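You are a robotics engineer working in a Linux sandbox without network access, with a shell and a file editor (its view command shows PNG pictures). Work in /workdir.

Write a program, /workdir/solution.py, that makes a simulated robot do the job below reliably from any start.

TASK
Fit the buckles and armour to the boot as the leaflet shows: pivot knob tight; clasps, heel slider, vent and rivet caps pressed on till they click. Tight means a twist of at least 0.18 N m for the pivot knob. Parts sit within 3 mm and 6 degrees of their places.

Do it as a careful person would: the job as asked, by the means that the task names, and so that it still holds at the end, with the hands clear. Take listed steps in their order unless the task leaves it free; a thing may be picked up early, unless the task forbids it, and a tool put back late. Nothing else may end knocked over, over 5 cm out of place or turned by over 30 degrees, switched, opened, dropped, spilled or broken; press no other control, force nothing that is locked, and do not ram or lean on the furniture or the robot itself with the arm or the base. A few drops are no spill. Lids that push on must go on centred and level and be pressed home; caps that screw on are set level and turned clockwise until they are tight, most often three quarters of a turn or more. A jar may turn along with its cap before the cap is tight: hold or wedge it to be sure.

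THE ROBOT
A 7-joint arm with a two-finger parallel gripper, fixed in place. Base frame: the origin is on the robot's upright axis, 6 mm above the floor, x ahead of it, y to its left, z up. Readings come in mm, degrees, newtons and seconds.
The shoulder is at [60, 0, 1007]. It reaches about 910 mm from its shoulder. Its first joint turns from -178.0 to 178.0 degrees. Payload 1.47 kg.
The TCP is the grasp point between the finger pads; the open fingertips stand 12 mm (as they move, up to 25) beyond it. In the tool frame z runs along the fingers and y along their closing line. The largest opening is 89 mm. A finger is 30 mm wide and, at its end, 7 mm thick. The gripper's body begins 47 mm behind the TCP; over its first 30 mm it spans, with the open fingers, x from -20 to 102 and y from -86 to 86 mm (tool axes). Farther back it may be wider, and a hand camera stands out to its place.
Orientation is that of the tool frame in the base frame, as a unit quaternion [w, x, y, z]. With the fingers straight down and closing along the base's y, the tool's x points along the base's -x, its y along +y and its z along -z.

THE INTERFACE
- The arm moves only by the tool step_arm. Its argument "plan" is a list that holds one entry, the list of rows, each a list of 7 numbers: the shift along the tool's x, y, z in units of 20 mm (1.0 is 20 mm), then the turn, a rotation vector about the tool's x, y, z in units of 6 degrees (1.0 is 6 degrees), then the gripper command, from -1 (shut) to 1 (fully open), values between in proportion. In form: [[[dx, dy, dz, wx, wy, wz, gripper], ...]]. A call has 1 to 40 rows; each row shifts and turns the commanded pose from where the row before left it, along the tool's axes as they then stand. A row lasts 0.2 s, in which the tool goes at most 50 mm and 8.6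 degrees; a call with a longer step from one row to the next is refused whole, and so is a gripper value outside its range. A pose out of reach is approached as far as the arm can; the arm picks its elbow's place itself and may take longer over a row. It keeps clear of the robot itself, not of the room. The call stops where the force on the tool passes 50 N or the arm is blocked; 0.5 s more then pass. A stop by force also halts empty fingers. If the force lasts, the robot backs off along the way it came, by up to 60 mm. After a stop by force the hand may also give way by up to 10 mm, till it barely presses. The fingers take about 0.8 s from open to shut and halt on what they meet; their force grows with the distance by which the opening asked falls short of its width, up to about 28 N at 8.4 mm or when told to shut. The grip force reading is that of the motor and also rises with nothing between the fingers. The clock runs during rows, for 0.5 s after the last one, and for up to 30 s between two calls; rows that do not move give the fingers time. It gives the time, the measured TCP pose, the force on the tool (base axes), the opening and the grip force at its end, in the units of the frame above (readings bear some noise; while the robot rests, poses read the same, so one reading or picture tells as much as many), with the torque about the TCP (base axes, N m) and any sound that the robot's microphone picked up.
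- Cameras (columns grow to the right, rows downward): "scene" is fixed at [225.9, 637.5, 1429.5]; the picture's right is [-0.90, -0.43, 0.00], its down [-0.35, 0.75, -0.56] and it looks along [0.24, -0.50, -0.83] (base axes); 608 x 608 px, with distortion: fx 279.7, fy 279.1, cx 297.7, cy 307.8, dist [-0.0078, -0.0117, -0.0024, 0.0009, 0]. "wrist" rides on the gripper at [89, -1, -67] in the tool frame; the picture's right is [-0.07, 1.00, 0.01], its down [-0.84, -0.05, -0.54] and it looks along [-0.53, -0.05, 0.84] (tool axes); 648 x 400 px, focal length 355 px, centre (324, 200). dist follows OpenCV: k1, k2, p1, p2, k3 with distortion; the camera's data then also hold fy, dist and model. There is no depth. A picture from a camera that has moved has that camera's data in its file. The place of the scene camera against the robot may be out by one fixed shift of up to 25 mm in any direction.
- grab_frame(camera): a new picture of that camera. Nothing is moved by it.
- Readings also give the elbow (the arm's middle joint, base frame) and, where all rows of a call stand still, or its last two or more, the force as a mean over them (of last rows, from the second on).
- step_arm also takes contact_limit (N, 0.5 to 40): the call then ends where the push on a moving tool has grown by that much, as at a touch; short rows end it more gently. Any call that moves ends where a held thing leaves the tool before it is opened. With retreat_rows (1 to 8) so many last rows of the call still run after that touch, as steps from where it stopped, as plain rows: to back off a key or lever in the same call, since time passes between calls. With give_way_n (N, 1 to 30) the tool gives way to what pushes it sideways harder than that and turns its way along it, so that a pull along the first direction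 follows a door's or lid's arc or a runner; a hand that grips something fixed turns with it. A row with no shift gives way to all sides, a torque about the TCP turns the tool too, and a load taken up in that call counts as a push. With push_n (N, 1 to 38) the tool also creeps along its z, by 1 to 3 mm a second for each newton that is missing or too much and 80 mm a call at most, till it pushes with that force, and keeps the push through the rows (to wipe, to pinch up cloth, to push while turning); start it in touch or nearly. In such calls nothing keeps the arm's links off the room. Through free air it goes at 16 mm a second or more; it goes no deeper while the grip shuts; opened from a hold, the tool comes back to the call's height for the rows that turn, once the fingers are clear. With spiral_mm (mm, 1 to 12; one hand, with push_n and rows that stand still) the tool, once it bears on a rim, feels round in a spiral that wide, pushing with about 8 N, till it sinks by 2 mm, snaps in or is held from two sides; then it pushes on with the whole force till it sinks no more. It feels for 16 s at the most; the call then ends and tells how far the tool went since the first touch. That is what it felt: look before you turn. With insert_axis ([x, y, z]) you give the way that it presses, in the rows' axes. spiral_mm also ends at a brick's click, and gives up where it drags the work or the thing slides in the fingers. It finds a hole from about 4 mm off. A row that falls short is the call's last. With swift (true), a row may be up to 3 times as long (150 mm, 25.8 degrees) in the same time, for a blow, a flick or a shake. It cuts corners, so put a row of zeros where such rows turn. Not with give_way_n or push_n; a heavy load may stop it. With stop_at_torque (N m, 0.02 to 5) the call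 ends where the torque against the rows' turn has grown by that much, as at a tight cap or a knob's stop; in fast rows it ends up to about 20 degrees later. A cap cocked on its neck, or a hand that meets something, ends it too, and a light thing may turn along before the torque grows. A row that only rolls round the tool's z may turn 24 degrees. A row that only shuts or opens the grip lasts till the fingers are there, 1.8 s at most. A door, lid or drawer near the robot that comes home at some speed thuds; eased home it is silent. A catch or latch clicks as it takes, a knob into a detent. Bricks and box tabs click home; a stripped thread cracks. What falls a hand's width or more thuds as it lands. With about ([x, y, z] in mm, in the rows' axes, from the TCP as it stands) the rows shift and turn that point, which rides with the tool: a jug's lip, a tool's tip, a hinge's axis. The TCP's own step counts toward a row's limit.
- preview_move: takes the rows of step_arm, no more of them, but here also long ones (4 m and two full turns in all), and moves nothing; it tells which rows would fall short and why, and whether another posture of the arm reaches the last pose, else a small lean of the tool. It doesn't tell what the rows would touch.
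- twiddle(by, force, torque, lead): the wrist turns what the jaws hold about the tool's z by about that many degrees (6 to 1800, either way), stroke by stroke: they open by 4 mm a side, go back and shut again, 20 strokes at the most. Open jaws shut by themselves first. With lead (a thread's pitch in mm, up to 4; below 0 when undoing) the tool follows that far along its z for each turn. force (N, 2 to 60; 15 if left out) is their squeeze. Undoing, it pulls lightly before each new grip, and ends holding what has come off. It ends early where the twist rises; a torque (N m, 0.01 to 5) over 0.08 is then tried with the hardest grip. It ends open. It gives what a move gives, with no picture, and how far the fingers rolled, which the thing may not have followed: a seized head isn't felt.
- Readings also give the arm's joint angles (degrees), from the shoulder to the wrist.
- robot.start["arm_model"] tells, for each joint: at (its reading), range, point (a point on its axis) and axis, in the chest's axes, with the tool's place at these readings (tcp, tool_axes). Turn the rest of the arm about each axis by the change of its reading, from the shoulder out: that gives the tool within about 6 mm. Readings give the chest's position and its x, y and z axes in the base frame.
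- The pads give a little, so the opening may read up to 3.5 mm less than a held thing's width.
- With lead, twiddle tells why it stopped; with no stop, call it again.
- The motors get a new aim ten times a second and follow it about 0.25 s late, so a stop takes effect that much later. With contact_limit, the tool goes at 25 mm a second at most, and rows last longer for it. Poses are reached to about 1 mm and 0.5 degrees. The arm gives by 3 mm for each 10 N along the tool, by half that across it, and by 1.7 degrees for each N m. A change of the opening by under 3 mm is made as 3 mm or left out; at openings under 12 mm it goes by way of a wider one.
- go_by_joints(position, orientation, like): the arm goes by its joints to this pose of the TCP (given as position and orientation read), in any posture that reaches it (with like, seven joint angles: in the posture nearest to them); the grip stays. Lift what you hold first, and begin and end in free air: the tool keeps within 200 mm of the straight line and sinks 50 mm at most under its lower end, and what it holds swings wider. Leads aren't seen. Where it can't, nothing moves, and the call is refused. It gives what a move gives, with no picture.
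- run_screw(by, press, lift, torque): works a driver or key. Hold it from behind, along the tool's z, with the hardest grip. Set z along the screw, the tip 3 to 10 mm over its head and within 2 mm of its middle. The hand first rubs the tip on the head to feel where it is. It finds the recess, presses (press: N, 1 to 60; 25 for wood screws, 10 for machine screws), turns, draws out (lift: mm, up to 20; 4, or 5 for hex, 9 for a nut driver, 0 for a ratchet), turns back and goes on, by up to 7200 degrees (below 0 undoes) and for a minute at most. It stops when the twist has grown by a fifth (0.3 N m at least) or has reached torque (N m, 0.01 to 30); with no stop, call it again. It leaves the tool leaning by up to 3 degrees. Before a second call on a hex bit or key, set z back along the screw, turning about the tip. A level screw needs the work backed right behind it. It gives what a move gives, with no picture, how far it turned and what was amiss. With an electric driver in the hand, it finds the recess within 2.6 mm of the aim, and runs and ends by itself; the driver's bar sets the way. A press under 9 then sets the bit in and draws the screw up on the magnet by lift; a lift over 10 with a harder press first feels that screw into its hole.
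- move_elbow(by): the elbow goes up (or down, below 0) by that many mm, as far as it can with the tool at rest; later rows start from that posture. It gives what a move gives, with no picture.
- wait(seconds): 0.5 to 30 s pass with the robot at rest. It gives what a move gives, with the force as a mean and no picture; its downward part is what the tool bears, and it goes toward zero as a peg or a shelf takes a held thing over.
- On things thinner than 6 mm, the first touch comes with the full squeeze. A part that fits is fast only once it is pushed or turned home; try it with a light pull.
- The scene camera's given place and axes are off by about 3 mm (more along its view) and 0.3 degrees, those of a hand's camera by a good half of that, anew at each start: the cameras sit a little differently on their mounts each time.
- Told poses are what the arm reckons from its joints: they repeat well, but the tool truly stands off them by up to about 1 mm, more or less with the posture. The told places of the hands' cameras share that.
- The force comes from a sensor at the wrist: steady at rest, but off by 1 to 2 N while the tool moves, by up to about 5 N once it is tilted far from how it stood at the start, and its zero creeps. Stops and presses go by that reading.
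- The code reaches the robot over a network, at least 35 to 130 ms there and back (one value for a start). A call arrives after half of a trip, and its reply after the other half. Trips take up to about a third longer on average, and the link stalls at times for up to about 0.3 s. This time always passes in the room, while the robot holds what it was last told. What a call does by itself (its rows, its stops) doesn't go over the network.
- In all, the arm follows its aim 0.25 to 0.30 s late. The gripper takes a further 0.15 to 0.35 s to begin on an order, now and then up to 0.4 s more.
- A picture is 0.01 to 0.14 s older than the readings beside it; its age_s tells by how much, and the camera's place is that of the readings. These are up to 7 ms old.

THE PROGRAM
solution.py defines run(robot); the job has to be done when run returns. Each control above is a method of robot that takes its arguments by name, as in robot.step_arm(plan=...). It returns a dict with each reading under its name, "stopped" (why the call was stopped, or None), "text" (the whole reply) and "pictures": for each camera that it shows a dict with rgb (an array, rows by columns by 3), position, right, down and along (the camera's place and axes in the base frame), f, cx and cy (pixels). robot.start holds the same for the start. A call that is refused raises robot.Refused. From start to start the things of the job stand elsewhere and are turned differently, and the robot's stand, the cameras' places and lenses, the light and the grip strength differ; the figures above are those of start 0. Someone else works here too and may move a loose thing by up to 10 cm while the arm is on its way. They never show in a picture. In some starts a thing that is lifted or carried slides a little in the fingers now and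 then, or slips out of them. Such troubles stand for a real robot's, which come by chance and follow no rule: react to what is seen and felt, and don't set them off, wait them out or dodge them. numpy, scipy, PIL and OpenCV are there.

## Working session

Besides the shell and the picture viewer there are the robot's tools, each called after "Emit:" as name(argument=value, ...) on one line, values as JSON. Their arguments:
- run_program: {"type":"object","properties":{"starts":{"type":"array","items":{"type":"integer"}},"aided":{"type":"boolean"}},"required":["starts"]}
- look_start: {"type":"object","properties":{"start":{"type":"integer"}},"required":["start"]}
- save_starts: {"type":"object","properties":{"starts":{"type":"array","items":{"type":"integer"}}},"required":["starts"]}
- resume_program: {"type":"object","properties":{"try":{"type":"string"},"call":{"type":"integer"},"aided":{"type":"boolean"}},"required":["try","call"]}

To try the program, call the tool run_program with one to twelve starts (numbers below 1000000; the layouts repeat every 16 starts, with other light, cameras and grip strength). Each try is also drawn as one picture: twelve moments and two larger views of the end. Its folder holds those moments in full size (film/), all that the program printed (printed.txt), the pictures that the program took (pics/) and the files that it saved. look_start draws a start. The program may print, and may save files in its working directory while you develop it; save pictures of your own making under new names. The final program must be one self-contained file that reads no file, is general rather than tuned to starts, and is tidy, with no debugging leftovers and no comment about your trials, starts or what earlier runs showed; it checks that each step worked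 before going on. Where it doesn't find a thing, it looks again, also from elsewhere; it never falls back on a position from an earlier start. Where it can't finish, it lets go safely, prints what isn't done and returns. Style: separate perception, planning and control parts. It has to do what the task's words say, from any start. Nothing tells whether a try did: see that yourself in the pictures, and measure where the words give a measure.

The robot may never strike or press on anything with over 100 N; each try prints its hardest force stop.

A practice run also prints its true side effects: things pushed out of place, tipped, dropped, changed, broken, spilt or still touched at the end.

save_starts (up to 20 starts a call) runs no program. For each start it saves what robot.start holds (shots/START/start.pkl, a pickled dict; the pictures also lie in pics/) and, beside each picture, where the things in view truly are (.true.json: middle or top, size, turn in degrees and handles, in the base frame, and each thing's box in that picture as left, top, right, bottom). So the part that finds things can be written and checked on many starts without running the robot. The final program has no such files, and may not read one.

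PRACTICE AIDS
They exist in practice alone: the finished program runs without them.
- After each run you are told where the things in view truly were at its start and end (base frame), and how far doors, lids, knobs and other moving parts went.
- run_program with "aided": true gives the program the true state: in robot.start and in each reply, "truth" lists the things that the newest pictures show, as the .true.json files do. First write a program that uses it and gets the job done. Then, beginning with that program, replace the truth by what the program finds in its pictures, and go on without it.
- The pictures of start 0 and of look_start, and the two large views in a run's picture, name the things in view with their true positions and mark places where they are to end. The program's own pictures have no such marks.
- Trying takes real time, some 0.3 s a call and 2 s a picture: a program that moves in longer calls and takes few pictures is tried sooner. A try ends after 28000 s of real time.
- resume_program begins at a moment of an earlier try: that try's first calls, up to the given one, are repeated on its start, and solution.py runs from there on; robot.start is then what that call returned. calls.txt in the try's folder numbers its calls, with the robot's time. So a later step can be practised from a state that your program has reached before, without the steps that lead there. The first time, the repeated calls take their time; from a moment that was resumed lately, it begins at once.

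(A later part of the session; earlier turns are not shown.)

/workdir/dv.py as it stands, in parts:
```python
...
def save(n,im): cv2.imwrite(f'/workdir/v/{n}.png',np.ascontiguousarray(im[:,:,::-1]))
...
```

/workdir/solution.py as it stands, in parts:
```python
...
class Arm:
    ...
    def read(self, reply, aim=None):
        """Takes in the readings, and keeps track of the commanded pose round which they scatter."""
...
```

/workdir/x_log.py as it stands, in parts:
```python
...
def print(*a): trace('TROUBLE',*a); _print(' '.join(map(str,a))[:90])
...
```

View /workdir/runs/034_start112/film.png

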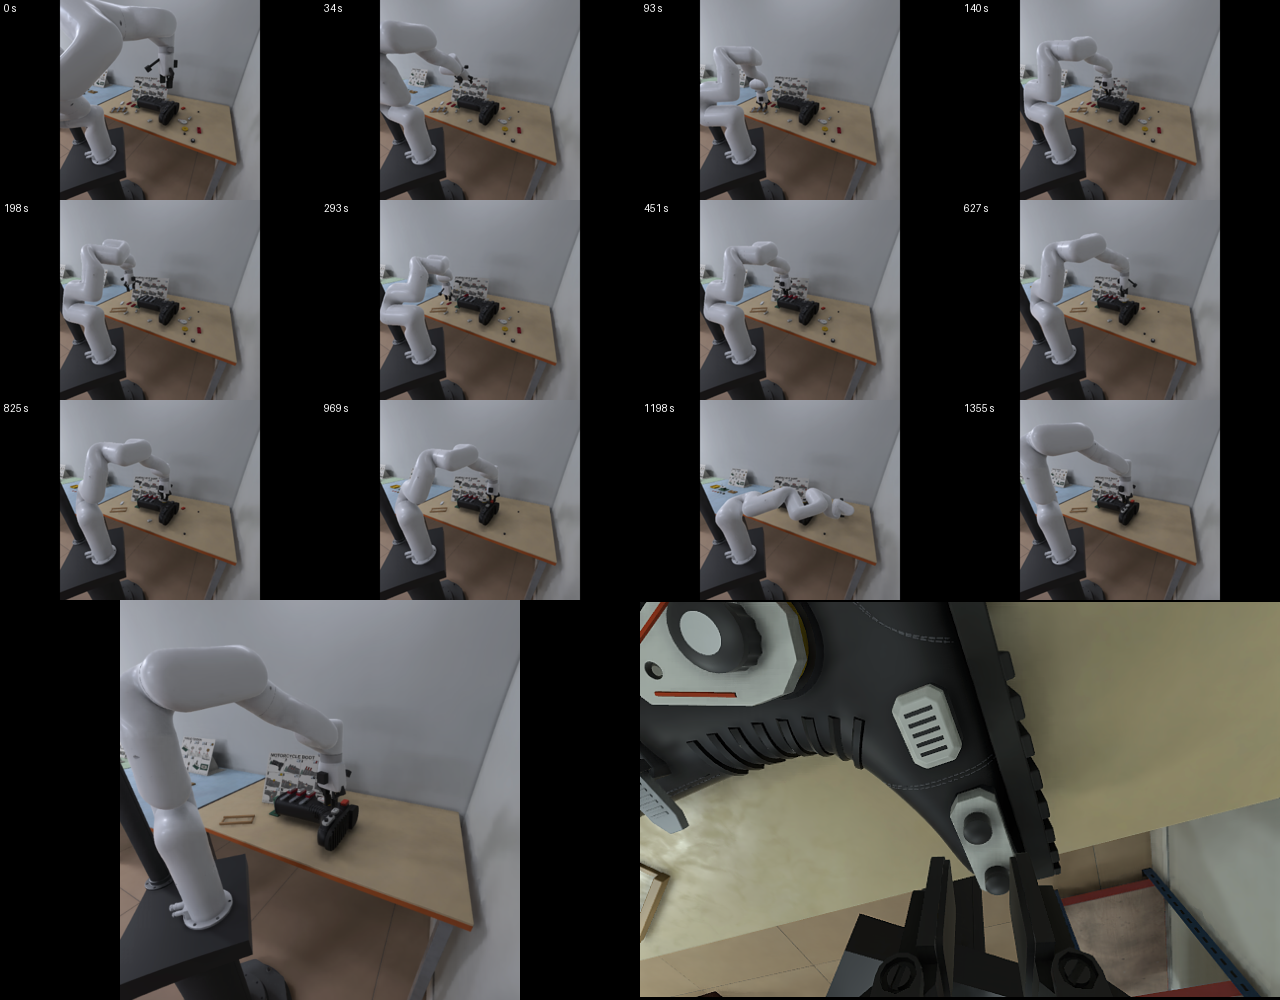

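View /workdir/v/c.png

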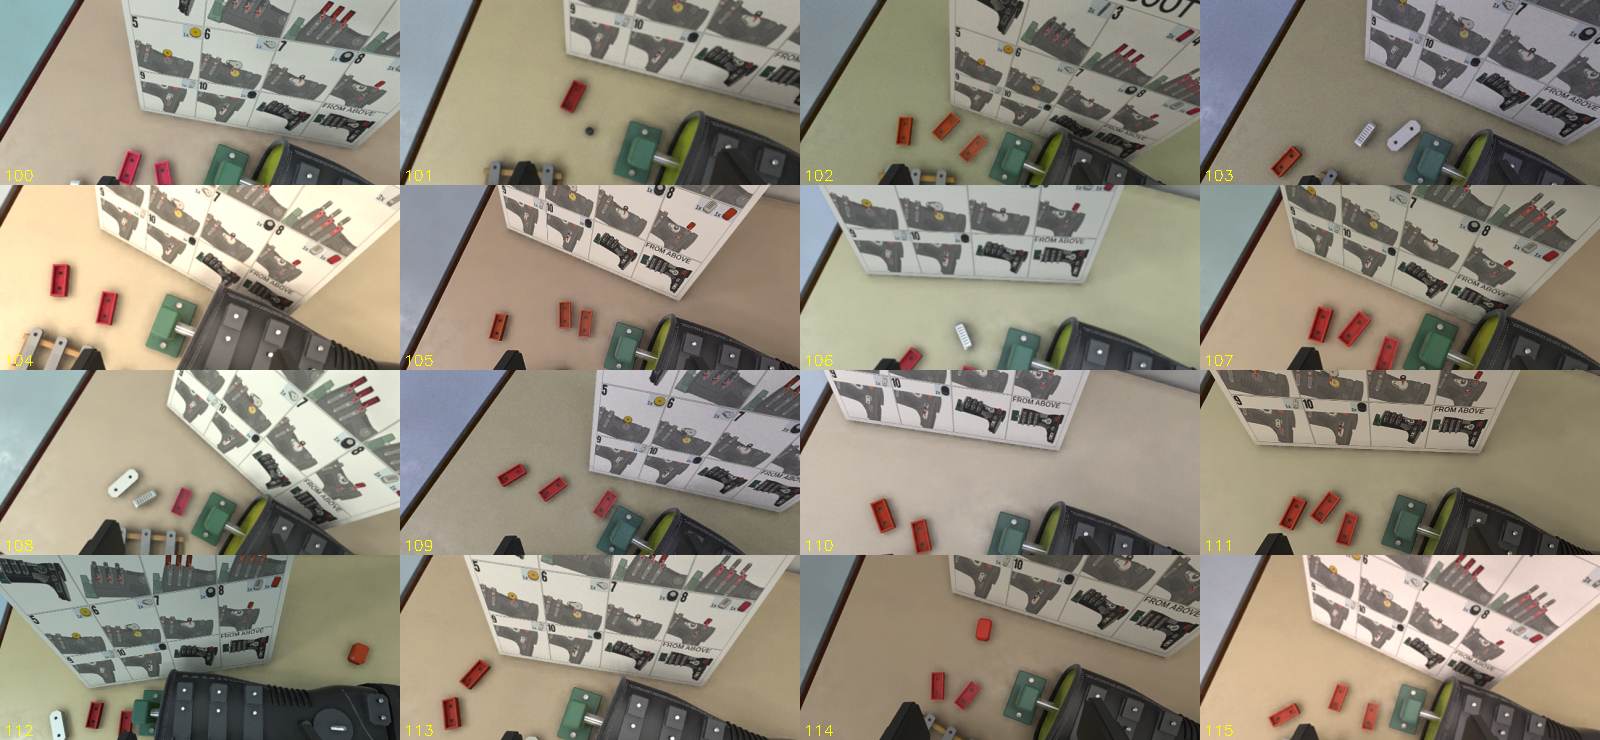

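Emit:
run_program(starts=[118,119,120,121,122,123,124,125,126,127])

```text
start 118: the program ran to its end; ended at 1375 s after 619 calls; force stops 0; side effects: none; picture: runs/037_start118/film.png
truly, at the start (base frame, mm): ratchet strap middle [26.0, 592.0, 759.0], turned -21.0 degrees; buckle frame middle [80.0, 702.0, 750.0], turned -19.0 degrees; ratchet strap middle [72.0, 575.0, 759.0], turned -21.0 degrees; buckle frame middle [164.0, 686.0, 750.0], turned -59.0 degrees; ratchet strap middle [119.0, 557.0, 759.0], turned -21.0 degrees; buckle frame middle [205.0, 626.0, 750.0], turned -60.0 degrees; ankle pad middle [539.0, 77.0, 748.0], turned -60.0 degrees; ankle guard middle [645.0, 177.0, 749.0], turned -71.0 degrees; toe slider middle [682.0, 102.0, 750.0], turned -62.0 degrees; buckle clasp middle [336.0, 377.0, 752.0], turned -3.0 degrees; buckle clasp middle [303.0, 267.0, 752.0], turned 5.0 degrees; buckle clasp middle [412.0, 269.0, 752.0], turned -60.0 degrees; pivot knob middle [591.0, 120.0, 751.0], turned -57.0 degrees; heel slider middle [566.0, 204.0, 751.0], turned -3.0 degrees; air vent middle [723.0, 394.0, 750.0], turned -10.0 degrees; rivet cap middle [610.0, 19.0, 750.0], turned -29.0 degrees
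truly, at the end (base frame, mm): ratchet strap middle [358.0, 470.0, 869.0], turned -40.0 degrees; buckle frame middle [432.0, 476.0, 877.0], turned -40.0 degrees; ratchet strap middle [399.0, 437.0, 869.0], turned -40.0 degrees; buckle frame middle [351.0, 544.0, 877.0], turned 140.0 degrees; ratchet strap middle [317.0, 505.0, 869.0], turned -40.0 degrees; buckle frame middle [391.0, 510.0, 877.0], turned 140.0 degrees; ankle pad middle [501.0, 384.0, 871.0], turned -85.0 degrees; ankle guard middle [489.0, 392.0, 879.0], turned -40.0 degrees; toe slider middle [461.0, 231.0, 872.0], turned -40.0 degrees; buckle clasp middle [391.0, 510.0, 885.0], turned 140.0 degrees; buckle clasp middle [432.0, 476.0, 885.0], turned -40.0 degrees; buckle clasp middle [351.0, 544.0, 885.0], turned -40.0 degrees; pivot knob middle [500.0, 383.0, 891.0], turned -62.0 degrees; heel slider middle [570.0, 364.0, 874.0], turned -40.0 degrees; air vent middle [505.0, 295.0, 873.0], turned -40.0 degrees; rivet cap middle [473.0, 246.0, 884.0], turned 5.0 degrees
buckle frame: it slipped out of the fingers
buckle clasp: it is no longer where it was
All parts are fitted.

start 119: the program ran to its end; ended at 1310 s after 554 calls; force stops 0; side effects: none; picture: runs/037_start119/film.png
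truly, at the start (base frame, mm): ratchet strap middle [45.0, 618.0, 764.0], turned -49.0 degrees; buckle frame middle [303.0, 360.0, 754.0], turned 158.0 degrees; ratchet strap middle [76.0, 582.0, 764.0], turned -49.0 degrees; buckle frame middle [-9.0, 701.0, 754.0], turned 119.0 degrees; ratchet strap middle [108.0, 546.0, 764.0], turned -49.0 degrees; buckle frame middle [680.0, 70.0, 754.0], turned 115.0 degrees; ankle pad middle [482.0, 98.0, 753.0], turned -49.0 degrees; ankle guard middle [571.0, 171.0, 753.0], turned -72.0 degrees; toe slider middle [230.0, 672.0, 754.0], turned 111.0 degrees; buckle clasp middle [214.0, 503.0, 757.0], turned -70.0 degrees; buckle clasp middle [159.0, 700.0, 757.0], turned -56.0 degrees; buckle clasp middle [370.0, 346.0, 757.0], turned -8.0 degrees; pivot knob middle [751.0, 193.0, 756.0], turned -36.0 degrees; heel slider middle [647.0, 220.0, 756.0], turned -22.0 degrees; air vent middle [570.0, 41.0, 755.0], turned -58.0 degrees; rivet cap middle [622.0, 13.0, 754.0], turned -62.0 degrees
truly, at the end (base frame, mm): ratchet strap middle [338.0, 489.0, 878.0], turned -44.0 degrees; buckle frame middle [336.0, 565.0, 887.0], turned 136.0 degrees; ratchet strap middle [299.0, 527.0, 878.0], turned -44.0 degrees; buckle frame middle [375.0, 527.0, 887.0], turned 136.0 degrees; ratchet strap middle [379.0, 451.0, 878.0], turned -44.0 degrees; buckle frame middle [415.0, 489.0, 887.0], turned 136.0 degrees; ankle pad middle [479.0, 388.0, 880.0], turned -48.0 degrees; ankle guard middle [467.0, 398.0, 889.0], turned -44.0 degrees; toe slider middle [427.0, 234.0, 881.0], turned 136.0 degrees; buckle clasp middle [336.0, 565.0, 895.0], turned 136.0 degrees; buckle clasp middle [375.0, 527.0, 895.0], turned -44.0 degrees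; buckle clasp middle [415.0, 489.0, 895.0], turned 136.0 degrees; pivot knob middle [479.0, 388.0, 901.0], turned -56.0 degrees; heel slider middle [550.0, 363.0, 883.0], turned -44.0 degrees; air vent middle [478.0, 297.0, 882.0], turned -44.0 degrees; rivet cap middle [413.0, 218.0, 893.0], turned -53.0 degrees
All parts are fitted.

start 120: the program ran to its end; ended at 1348 s after 566 calls; force stops 0; side effects: none; picture: runs/037_start120/film.png
truly, at the start (base frame, mm): ratchet strap middle [42.0, 596.0, 751.0], turned -46.0 degrees; buckle frame middle [145.0, 701.0, 742.0], turned -28.0 degrees; ratchet strap middle [76.0, 561.0, 751.0], turned -46.0 degrees; buckle frame middle [543.0, -44.0, 742.0], turned 163.0 degrees; ratchet strap middle [109.0, 526.0, 751.0], turned -46.0 degrees; buckle frame middle [202.0, 611.0, 742.0], turned -37.0 degrees; ankle pad middle [492.0, 46.0, 741.0], turned -35.0 degrees; ankle guard middle [578.0, 78.0, 741.0], turned -54.0 degrees; toe slider middle [637.0, 5.0, 742.0], turned -99.0 degrees; buckle clasp middle [302.0, 356.0, 745.0], turned -18.0 degrees; buckle clasp middle [212.0, 325.0, 745.0], turned -51.0 degrees; buckle clasp middle [392.0, 261.0, 745.0], turned -104.0 degrees; pivot knob middle [753.0, 125.0, 744.0], turned -16.0 degrees; heel slider middle [655.0, 166.0, 744.0], turned -70.0 degrees; air vent middle [167.0, 471.0, 743.0], turned 167.0 degrees; rivet cap middle [533.0, -118.0, 742.0], turned -7.0 degrees
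truly, at the end (base frame, mm): ratchet strap middle [368.0, 393.0, 871.0], turned -49.0 degrees; buckle frame middle [447.0, 387.0, 879.0], turned -49.0 degrees; ratchet strap middle [405.0, 350.0, 871.0], turned -49.0 degrees; buckle frame middle [371.0, 472.0, 879.0], turned 131.0 degrees; ratchet strap middle [330.0, 437.0, 871.0], turned -49.0 degrees; buckle frame middle [409.0, 429.0, 879.0], turned -49.0 degrees; ankle pad middle [504.0, 275.0, 872.0], turned -49.0 degrees; ankle guard middle [493.0, 288.0, 881.0], turned -50.0 degrees; toe slider middle [436.0, 121.0, 874.0], turned -49.0 degrees; buckle clasp middle [372.0, 473.0, 888.0], turned -49.0 degrees; buckle clasp middle [447.0, 387.0, 888.0], turned 131.0 degrees; buckle clasp middle [409.0, 430.0, 888.0], turned 131.0 degrees; heel slider middle [574.0, 244.0, 876.0], turned -49.0 degrees; air vent middle [494.0, 182.0, 875.0], turned 131.0 degrees; rivet cap middle [419.0, 107.0, 886.0], turned 21.0 degrees; rivet cap middle [452.0, 135.0, 886.0], turned 26.0 degrees
buckle frame: it slipped out of the fingers
All parts are fitted.

start 121: the program ran to its end; ended at 1275 s after 592 calls; force stops 0; side effects: none; picture: runs/037_start121/film.png
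truly, at the start (base frame, mm): ratchet strap middle [453.0, 265.0, 749.0], turned -58.0 degrees; buckle frame middle [597.0, 349.0, 739.0], turned -87.0 degrees; ratchet strap middle [479.0, 224.0, 749.0], turned -58.0 degrees; buckle frame middle [654.0, 218.0, 739.0], turned -74.0 degrees; ratchet strap middle [505.0, 182.0, 749.0], turned -58.0 degrees; buckle frame middle [646.0, 172.0, 739.0], turned -82.0 degrees; ankle pad middle [422.0, -358.0, 738.0], turned -61.0 degrees; ankle guard middle [498.0, -408.0, 738.0], turned -110.0 degrees; toe slider middle [477.0, -500.0, 739.0], turned -100.0 degrees; buckle clasp middle [482.0, 27.0, 741.0], turned -71.0 degrees; buckle clasp middle [409.0, -96.0, 741.0], turned -97.0 degrees; buckle clasp middle [388.0, -61.0, 741.0], turned -83.0 degrees; pivot knob middle [344.0, -456.0, 740.0], turned -57.0 degrees; heel slider middle [743.0, -368.0, 740.0], turned -78.0 degrees; air vent middle [675.0, -370.0, 740.0], turned -67.0 degrees; rivet cap middle [511.0, -592.0, 739.0], turned -79.0 degrees
truly, at the end (base frame, mm): ankle guard middle [590.0, -188.0, 863.0], turned -95.0 degrees; toe slider middle [449.0, -256.0, 856.0], turned -94.0 degrees; heel slider middle [613.0, -267.0, 858.0], turned -94.0 degrees; air vent middle [524.0, -255.0, 857.0], turned -94.0 degrees; rivet cap middle [430.0, -254.0, 867.0], turned -51.0 degrees; rivet cap middle [468.0, -257.0, 867.0], turned -61.0 degrees
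buckle frame: it is no longer where it was
All parts are fitted.

start 122: the program ran to its end; ended at 1345 s after 577 calls; force stops 0; side effects: none; picture: runs/037_start122/film.png
truly, at the start (base frame, mm): ratchet strap middle [559.0, -55.0, 761.0], turned -126.0 degrees; buckle frame middle [559.0, -229.0, 752.0], turned -131.0 degrees; ratchet strap middle [528.0, -98.0, 761.0], turned -126.0 degrees; buckle frame middle [636.0, -149.0, 752.0], turned -154.0 degrees; ratchet strap middle [497.0, -141.0, 761.0], turned -126.0 degrees; buckle frame middle [115.0, -719.0, 752.0], turned -142.0 degrees; ankle pad middle [110.0, -503.0, 751.0], turned -97.0 degrees; ankle guard middle [141.0, -602.0, 751.0], turned -92.0 degrees; toe slider middle [278.0, -403.0, 752.0], turned 32.0 degrees; buckle clasp middle [157.0, -783.0, 755.0], turned -105.0 degrees; buckle clasp middle [635.0, -262.0, 755.0], turned 88.0 degrees; buckle clasp middle [345.0, -385.0, 755.0], turned -167.0 degrees; pivot knob middle [60.0, -598.0, 754.0], turned -122.0 degrees; heel slider middle [327.0, -768.0, 754.0], turned -147.0 degrees; air vent middle [436.0, -283.0, 753.0], turned -118.0 degrees; rivet cap middle [16.0, -695.0, 752.0], turned -158.0 degrees
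truly, at the end (base frame, mm): ratchet strap middle [440.0, -405.0, 871.0], turned -135.0 degrees; buckle frame middle [439.0, -478.0, 879.0], turned -134.0 degrees; ratchet strap middle [403.0, -442.0, 871.0], turned -134.0 degrees; buckle frame middle [513.0, -402.0, 879.0], turned -135.0 degrees; ratchet strap middle [477.0, -367.0, 871.0], turned -135.0 degrees; buckle frame middle [476.0, -440.0, 879.0], turned -135.0 degrees; ankle pad middle [341.0, -539.0, 873.0], turned -123.0 degrees; ankle guard middle [352.0, -528.0, 881.0], turned -134.0 degrees; toe slider middle [193.0, -487.0, 874.0], turned -134.0 degrees; buckle clasp middle [514.0, -403.0, 887.0], turned -135.0 degrees; buckle clasp middle [477.0, -441.0, 887.0], turned 45.0 degrees; buckle clasp middle [440.0, -478.0, 887.0], turned -134.0 degrees; pivot knob middle [341.0, -539.0, 893.0], turned 48.0 degrees; heel slider middle [317.0, -607.0, 876.0], turned -134.0 degrees; air vent middle [254.0, -537.0, 875.0], turned -134.0 degrees; rivet cap middle [208.0, -501.0, 886.0], turned -129.0 degrees
All parts are fitted.

start 123: the program ran to its end; ended at 1332 s after 566 calls; force stops 0; side effects: none; picture: runs/037_start123/film.png
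truly, at the start (base frame, mm): ratchet strap middle [108.0, 518.0, 760.0], turned -37.0 degrees; buckle frame middle [206.0, 626.0, 751.0], turned -41.0 degrees; ratchet strap middle [150.0, 487.0, 760.0], turned -37.0 degrees; buckle frame middle [259.0, 592.0, 751.0], turned -64.0 degrees; ratchet strap middle [191.0, 456.0, 760.0], turned -37.0 degrees; buckle frame middle [292.0, 524.0, 751.0], turned -44.0 degrees; ankle pad middle [553.0, -21.0, 750.0], turned -27.0 degrees; ankle guard middle [635.0, 32.0, 750.0], turned -56.0 degrees; toe slider middle [702.0, -118.0, 751.0], turned -57.0 degrees; buckle clasp middle [236.0, 368.0, 754.0], turned -54.0 degrees; buckle clasp middle [333.0, 375.0, 754.0], turned -73.0 degrees; buckle clasp middle [423.0, 156.0, 754.0], turned -65.0 degrees; pivot knob middle [661.0, -48.0, 753.0], turned -61.0 degrees; heel slider middle [736.0, 163.0, 753.0], turned -79.0 degrees; air vent middle [639.0, 122.0, 752.0], turned -57.0 degrees; rivet cap middle [616.0, -96.0, 752.0], turned -63.0 degrees
truly, at the end (base frame, mm): ratchet strap middle [438.0, 368.0, 881.0], turned -50.0 degrees; buckle frame middle [481.0, 404.0, 890.0], turned -50.0 degrees; ratchet strap middle [476.0, 324.0, 881.0], turned -50.0 degrees; buckle frame middle [444.0, 448.0, 890.0], turned 130.0 degrees; ratchet strap middle [402.0, 412.0, 881.0], turned -50.0 degrees; buckle frame middle [518.0, 360.0, 890.0], turned -50.0 degrees; ankle pad middle [574.0, 247.0, 882.0], turned 13.0 degrees; ankle guard middle [563.0, 260.0, 892.0], turned -51.0 degrees; toe slider middle [503.0, 93.0, 884.0], turned -50.0 degrees; buckle clasp middle [481.0, 404.0, 898.0], turned 130.0 degrees; buckle clasp middle [444.0, 448.0, 898.0], turned -50.0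 degrees; buckle clasp middle [518.0, 360.0, 898.0], turned 130.0 degrees; heel slider middle [644.0, 214.0, 886.0], turned -50.0 degrees; air vent middle [562.0, 154.0, 885.0], turned -50.0 degrees; rivet cap middle [486.0, 79.0, 896.0], turned -38.0 degrees; rivet cap middle [519.0, 107.0, 896.0], turned -50.0 degrees
buckle frame: it is no longer where it was
All parts are fitted.

start 124: the program ran to its end; ended at 1325 s after 584 calls; force stops 0; side effects: none; picture: runs/037_start124/film.png
truly, at the start (base frame, mm): ratchet strap middle [53.0, 563.0, 751.0], turned -14.0 degrees; buckle frame middle [727.0, 110.0, 742.0], turned 110.0 degrees; ratchet strap middle [103.0, 550.0, 751.0], turned -14.0 degrees; buckle frame middle [298.0, 417.0, 742.0], turned -170.0 degrees; ratchet strap middle [153.0, 538.0, 751.0], turned -14.0 degrees; buckle frame middle [196.0, 641.0, 742.0], turned -34.0 degrees; ankle pad middle [533.0, 115.0, 741.0], turned -33.0 degrees; ankle guard middle [627.0, 221.0, 741.0], turned -51.0 degrees; toe slider middle [79.0, 703.0, 742.0], turned 123.0 degrees; buckle clasp middle [120.0, 662.0, 745.0], turned 111.0 degrees; buckle clasp middle [196.0, 370.0, 745.0], turned -42.0 degrees; buckle clasp middle [655.0, 331.0, 745.0], turned -4.0 degrees; pivot knob middle [556.0, 62.0, 744.0], turned -55.0 degrees; heel slider middle [300.0, 336.0, 744.0], turned -39.0 degrees; air vent middle [621.0, 45.0, 743.0], turned 124.0 degrees; rivet cap middle [716.0, 290.0, 743.0], turned -34.0 degrees
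truly, at the end (base frame, mm): ratchet strap middle [306.0, 516.0, 865.0], turned -38.0 degrees; buckle frame middle [424.0, 489.0, 873.0], turned 141.0 degrees; ratchet strap middle [391.0, 448.0, 865.0], turned -39.0 degrees; buckle frame middle [339.0, 557.0, 873.0], turned 142.0 degrees; ratchet strap middle [349.0, 481.0, 865.0], turned -38.0 degrees; buckle frame middle [381.0, 523.0, 873.0], turned 142.0 degrees; ankle pad middle [496.0, 395.0, 867.0], turned 3.0 degrees; ankle guard middle [484.0, 404.0, 875.0], turned -39.0 degrees; toe slider middle [460.0, 238.0, 868.0], turned 142.0 degrees; buckle clasp middle [424.0, 489.0, 881.0], turned 142.0 degrees; buckle clasp middle [339.0, 557.0, 881.0], turned -38.0 degrees; buckle clasp middle [381.0, 523.0, 881.0], turned -38.0 degrees; pivot knob middle [496.0, 395.0, 887.0], turned -31.0 degrees; heel slider middle [568.0, 377.0, 870.0], turned 141.0 degrees; air vent middle [503.0, 305.0, 869.0], turned 141.0 degrees; rivet cap middle [446.0, 222.0, 880.0], turned -12.0 degrees
buckle frame: it is no longer where it was
All parts are fitted.

start 125: the program ran to its end; ended at 1253 s after 545 calls; force stops 0; side effects: none; picture: runs/037_start125/film.png
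truly, at the start (base frame, mm): ratchet strap middle [92.0, 541.0, 754.0], turned -23.0 degrees; buckle frame middle [152.0, 767.0, 744.0], turned -80.0 degrees; ratchet strap middle [137.0, 522.0, 754.0], turned -23.0 degrees; buckle frame middle [224.0, 704.0, 744.0], turned -74.0 degrees; ratchet strap middle [181.0, 503.0, 754.0], turned -23.0 degrees; buckle frame middle [315.0, 630.0, 744.0], turned -56.0 degrees; ankle pad middle [467.0, 24.0, 743.0], turned -66.0 degrees; ankle guard middle [582.0, 135.0, 743.0], turned -74.0 degrees; toe slider middle [659.0, -5.0, 744.0], turned -38.0 degrees; buckle clasp middle [309.0, 410.0, 747.0], turned -56.0 degrees; buckle clasp middle [269.0, 423.0, 747.0], turned -45.0 degrees; buckle clasp middle [342.0, 261.0, 747.0], turned -64.0 degrees; pivot knob middle [514.0, -21.0, 746.0], turned -73.0 degrees; heel slider middle [714.0, 184.0, 745.0], turned -93.0 degrees; air vent middle [774.0, 171.0, 745.0], turned -45.0 degrees; rivet cap middle [623.0, 53.0, 744.0], turned -50.0 degrees
truly, at the end (base frame, mm): ratchet strap middle [349.0, 480.0, 864.0], turned -51.0 degrees; buckle frame middle [423.0, 471.0, 872.0], turned -51.0 degrees; ratchet strap middle [416.0, 397.0, 864.0], turned -52.0 degrees; buckle frame middle [390.0, 512.0, 872.0], turned -51.0 degrees; ratchet strap middle [383.0, 439.0, 864.0], turned -51.0 degrees; buckle frame middle [456.0, 429.0, 872.0], turned -51.0 degrees; ankle pad middle [505.0, 324.0, 865.0], turned -89.0 degrees; ankle guard middle [495.0, 336.0, 874.0], turned -53.0 degrees; toe slider middle [435.0, 182.0, 867.0], turned -52.0 degrees; buckle clasp middle [390.0, 512.0, 880.0], turned 129.0 degrees; buckle clasp middle [423.0, 471.0, 880.0], turned 129.0 degrees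; buckle clasp middle [456.0, 429.0, 880.0], turned 129.0 degrees; pivot knob middle [505.0, 324.0, 886.0], turned -59.0 degrees; heel slider middle [569.0, 291.0, 868.0], turned -51.0 degrees; air vent middle [492.0, 237.0, 868.0], turned -51.0 degrees; rivet cap middle [451.0, 195.0, 878.0], turned -25.0 degrees
All parts are fitted.

start 126: the program ran to its end; ended at 1219 s after 539 calls; force stops 0; side effects: none; picture: runs/037_start126/film.png
truly, at the start (base frame, mm): ratchet strap middle [22.0, 575.0, 763.0], turned -7.0 degrees; buckle frame middle [115.0, 697.0, 753.0], turned 0.0 degrees; ratchet strap middle [69.0, 570.0, 763.0], turned -7.0 degrees; buckle frame middle [188.0, 515.0, 753.0], turned 3.0 degrees; ratchet strap middle [115.0, 564.0, 763.0], turned -7.0 degrees; buckle frame middle [162.0, 635.0, 753.0], turned -10.0 degrees; ankle pad middle [538.0, 133.0, 752.0], turned -2.0 degrees; ankle guard middle [580.0, 234.0, 752.0], turned -46.0 degrees; toe slider middle [692.0, 130.0, 753.0], turned -52.0 degrees; buckle clasp middle [175.0, 383.0, 756.0], turned -45.0 degrees; buckle clasp middle [284.0, 459.0, 756.0], turned -66.0 degrees; buckle clasp middle [325.0, 362.0, 756.0], turned -67.0 degrees; pivot knob middle [601.0, 95.0, 755.0], turned -39.0 degrees; heel slider middle [731.0, 306.0, 755.0], turned -7.0 degrees; air vent middle [775.0, 353.0, 754.0], turned -23.0 degrees; rivet cap middle [719.0, 71.0, 754.0], turned -9.0 degrees
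truly, at the end (base frame, mm): ratchet strap middle [377.0, 455.0, 870.0], turned -41.0 degrees; buckle frame middle [449.0, 458.0, 877.0], turned -41.0 degrees; ratchet strap middle [416.0, 420.0, 870.0], turned -41.0 degrees; buckle frame middle [371.0, 525.0, 877.0], turned -41.0 degrees; ratchet strap middle [339.0, 488.0, 870.0], turned -41.0 degrees; buckle frame middle [410.0, 492.0, 877.0], turned -41.0 degrees; ankle guard middle [502.0, 375.0, 879.0], turned -42.0 degrees; toe slider middle [471.0, 219.0, 872.0], turned -41.0 degrees; buckle clasp middle [449.0, 458.0, 885.0], turned -41.0 degrees; buckle clasp middle [371.0, 526.0, 885.0], turned 139.0 degrees; buckle clasp middle [410.0, 492.0, 885.0], turned -41.0 degrees; heel slider middle [581.0, 346.0, 874.0], turned -41.0 degrees; air vent middle [516.0, 281.0, 873.0], turned -41.0 degrees; rivet cap middle [459.0, 205.0, 884.0], turned 23.0 degrees; rivet cap middle [484.0, 234.0, 884.0], turned -60.0 degrees
All parts are fitted.

start 127: the program ran to its end; ended at 1497 s after 690 calls; force stops 0; side effects: none; picture: runs/037_start127/film.png
truly, at the start (base frame, mm): ratchet strap middle [119.0, 479.0, 750.0], turned -39.0 degrees; buckle frame middle [203.0, 621.0, 741.0], turned -53.0 degrees; ratchet strap middle [156.0, 449.0, 750.0], turned -39.0 degrees; buckle frame middle [256.0, 602.0, 741.0], turned -65.0 degrees; ratchet strap middle [194.0, 418.0, 750.0], turned -39.0 degrees; buckle frame middle [271.0, 550.0, 741.0], turned -46.0 degrees; ankle pad middle [523.0, 11.0, 740.0], turned -59.0 degrees; ankle guard middle [695.0, 45.0, 740.0], turned 25.0 degrees; toe slider middle [605.0, 66.0, 741.0], turned -92.0 degrees; buckle clasp middle [302.0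, 379.0, 743.0], turned -63.0 degrees; buckle clasp middle [679.0, 188.0, 743.0], turned -52.0 degrees; buckle clasp middle [342.0, 349.0, 743.0], turned 124.0 degrees; pivot knob middle [572.0, -14.0, 742.0], turned -61.0 degrees; heel slider middle [409.0, 312.0, 742.0], turned 117.0 degrees; air vent middle [592.0, -106.0, 742.0], turned -180.0 degrees; rivet cap middle [750.0, 104.0, 741.0], turned -5.0 degrees
truly, at the end (base frame, mm): ratchet strap middle [426.0, 393.0, 854.0], turned -49.0 degrees; buckle frame middle [495.0, 387.0, 861.0], turned -49.0 degrees; ratchet strap middle [393.0, 431.0, 854.0], turned -50.0 degrees; buckle frame middle [463.0, 425.0, 861.0], turned -49.0 degrees; ratchet strap middle [459.0, 356.0, 854.0], turned -49.0 degrees; buckle frame middle [430.0, 463.0, 861.0], turned -49.0 degrees; ankle pad middle [545.0, 290.0, 855.0], turned -78.0 degrees; ankle guard middle [536.0, 301.0, 863.0], turned -49.0 degrees; toe slider middle [485.0, 156.0, 856.0], turned -49.0 degrees; buckle clasp middle [430.0, 463.0, 868.0], turned -49.0 degrees; buckle clasp middle [463.0, 425.0, 868.0], turned 131.0 degrees; buckle clasp middle [495.0, 388.0, 868.0], turned 131.0 degrees; pivot knob middle [545.0, 291.0, 874.0], turned -2.0 degrees; heel slider middle [607.0, 263.0, 858.0], turned 131.0 degrees; air vent middle [537.0, 209.0, 857.0], turned -49.0 degrees; rivet cap middle [500.0, 168.0, 867.0], turned 8.0 degrees
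buckle clasp: it slipped out of the fingers
buckle clasp: the arm fell short
buckle clasp: the arm fell short
heel slider: it slipped out of the fingers
All parts are fitted.
```

```bash
cd /workdir && cmp solution.py runs/037_start118/solution.py && echo same && python3 -c "import ast;ast.parse(open('solution.py').read());print('ok')" && wc -l solution.py && for s in 118 119 120 121 122 123 124 125 126 127; do echo "== $s"; cat runs/037_start$s/printed.txt | tail -8; done
```

```text
same
ok
2254 solution.py
== 118
buckle frame: it slipped out of the fingers
buckle clasp: it is no longer where it was
All parts are fitted.
== 119
All parts are fitted.
== 120
buckle frame: it slipped out of the fingers
All parts are fitted.
== 121
buckle frame: it is no longer where it was
All parts are fitted.
== 122
All parts are fitted.
== 123
buckle frame: it is no longer where it was
All parts are fitted.
== 124
buckle frame: it is no longer where it was
All parts are fitted.
== 125
All parts are fitted.
== 126
All parts are fitted.
== 127
buckle clasp: it slipped out of the fingers
buckle clasp: the arm fell short
buckle clasp: the arm fell short
heel slider: it slipped out of the fingers
All parts are fitted.
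```

View /workdir/runs/037_start121/film.png

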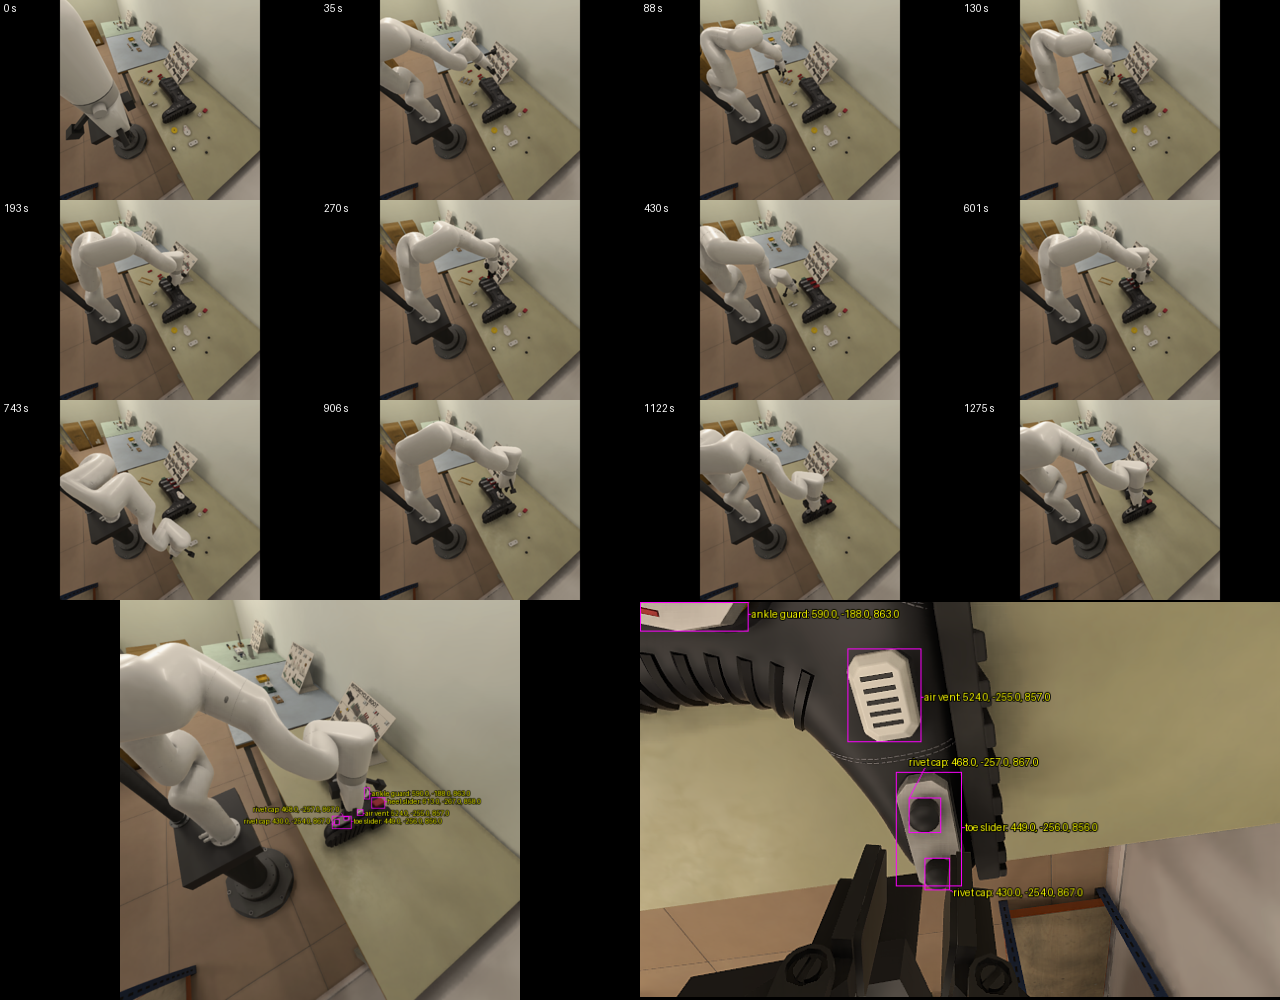

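```bash
cd /workdir && ls runs/037_start121/ runs/037_start121/film | head -50; ls runs/037_start121/pics/*.png | wc -l; python3 - <<'E'
import glob
from PIL import Image, ImageDraw
fs=sorted(glob.glob('runs/037_start121/pics/*wrist*.png'))
n=len(fs); print(n)
sel=fs[int(n*0.5):]
step=max(1,len(sel)//20); sel=sel[::step][:20]
W,H=389,240
im=Image.new('RGB',(W*4,H*5))
for i,f in enumerate(sel):
    p=Image.open(f).convert('RGB').resize((W,H)); ImageDraw.Draw(p).text((3,3),f.split('/')[-1],fill=(255,255,0)); im.paste(p,((i%4)*W,(i//4)*H))
im.save('v/end121.png')
E
```

```text
runs/037_start121/:
calls.txt
film
film.png
pics
printed.txt
solution.py

runs/037_start121/film:
00_0s.png
01_35s.png
02_88s.png
03_130s.png
04_193s.png
05_270s.png
06_430s.png
07_601s.png
08_743s.png
09_906s.png
10_1122s.png
11_1275s.png
111
109
```

View /workdir/v/end121.png

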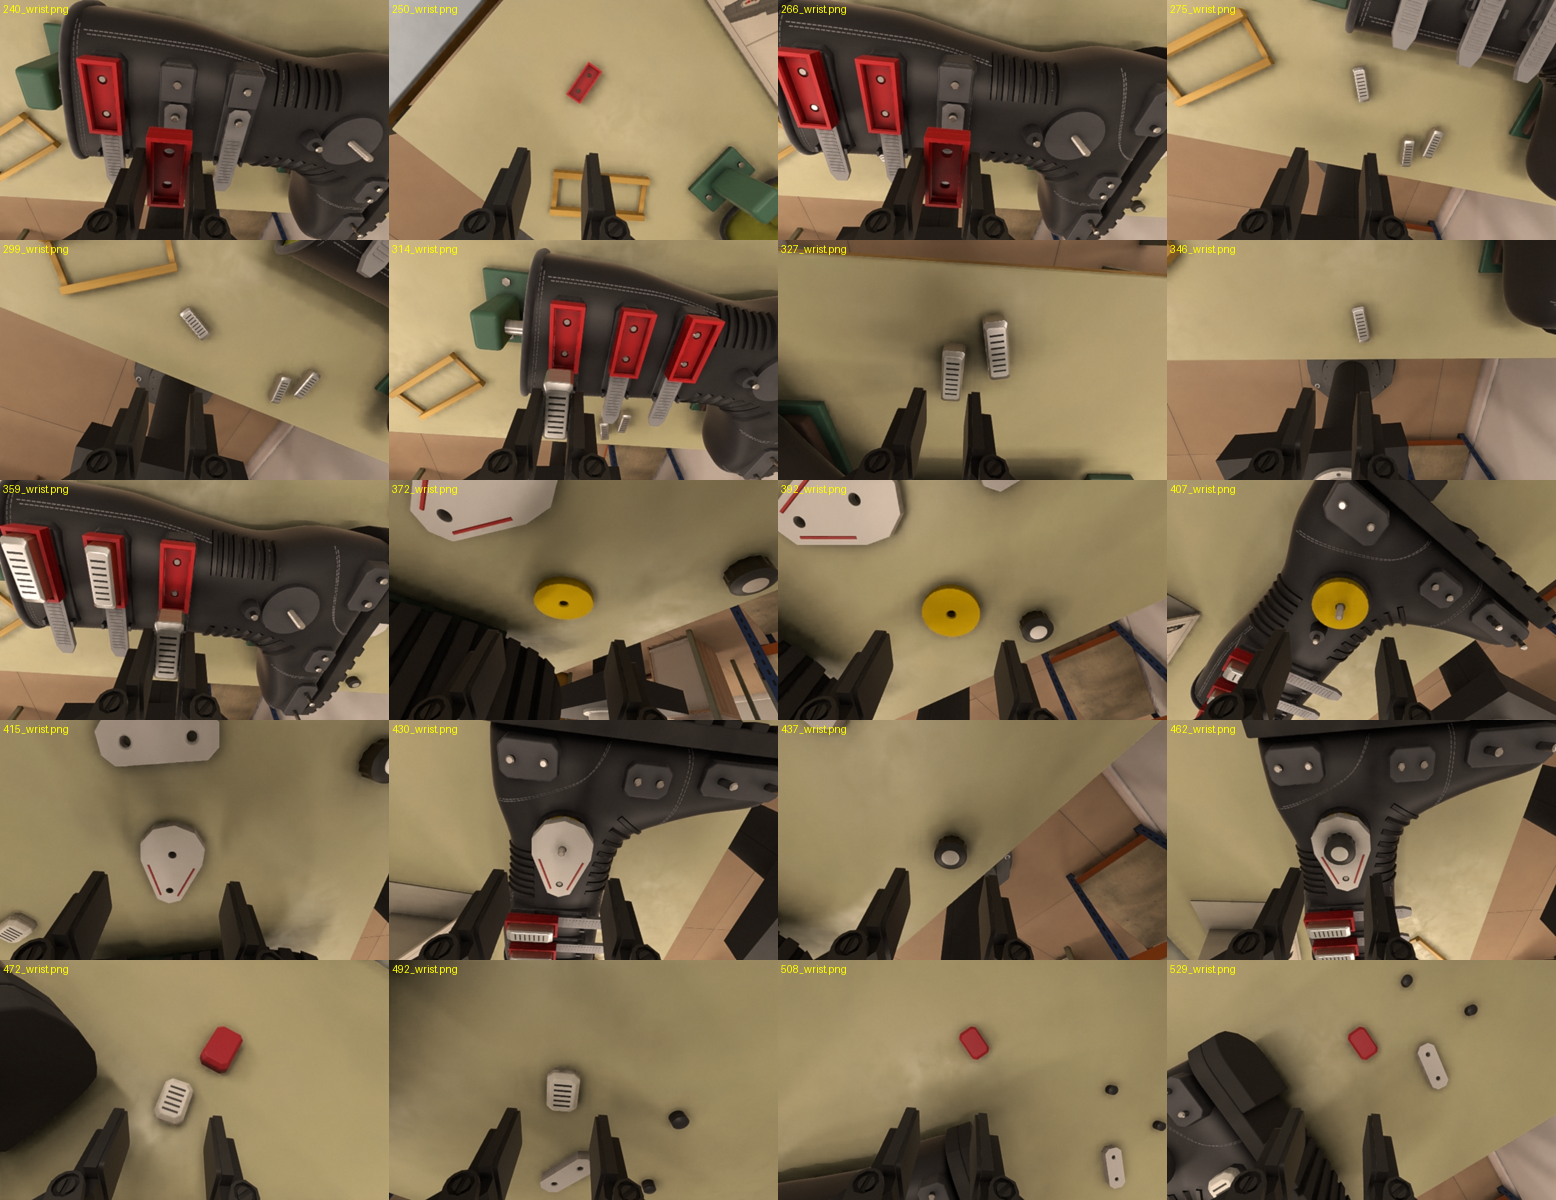

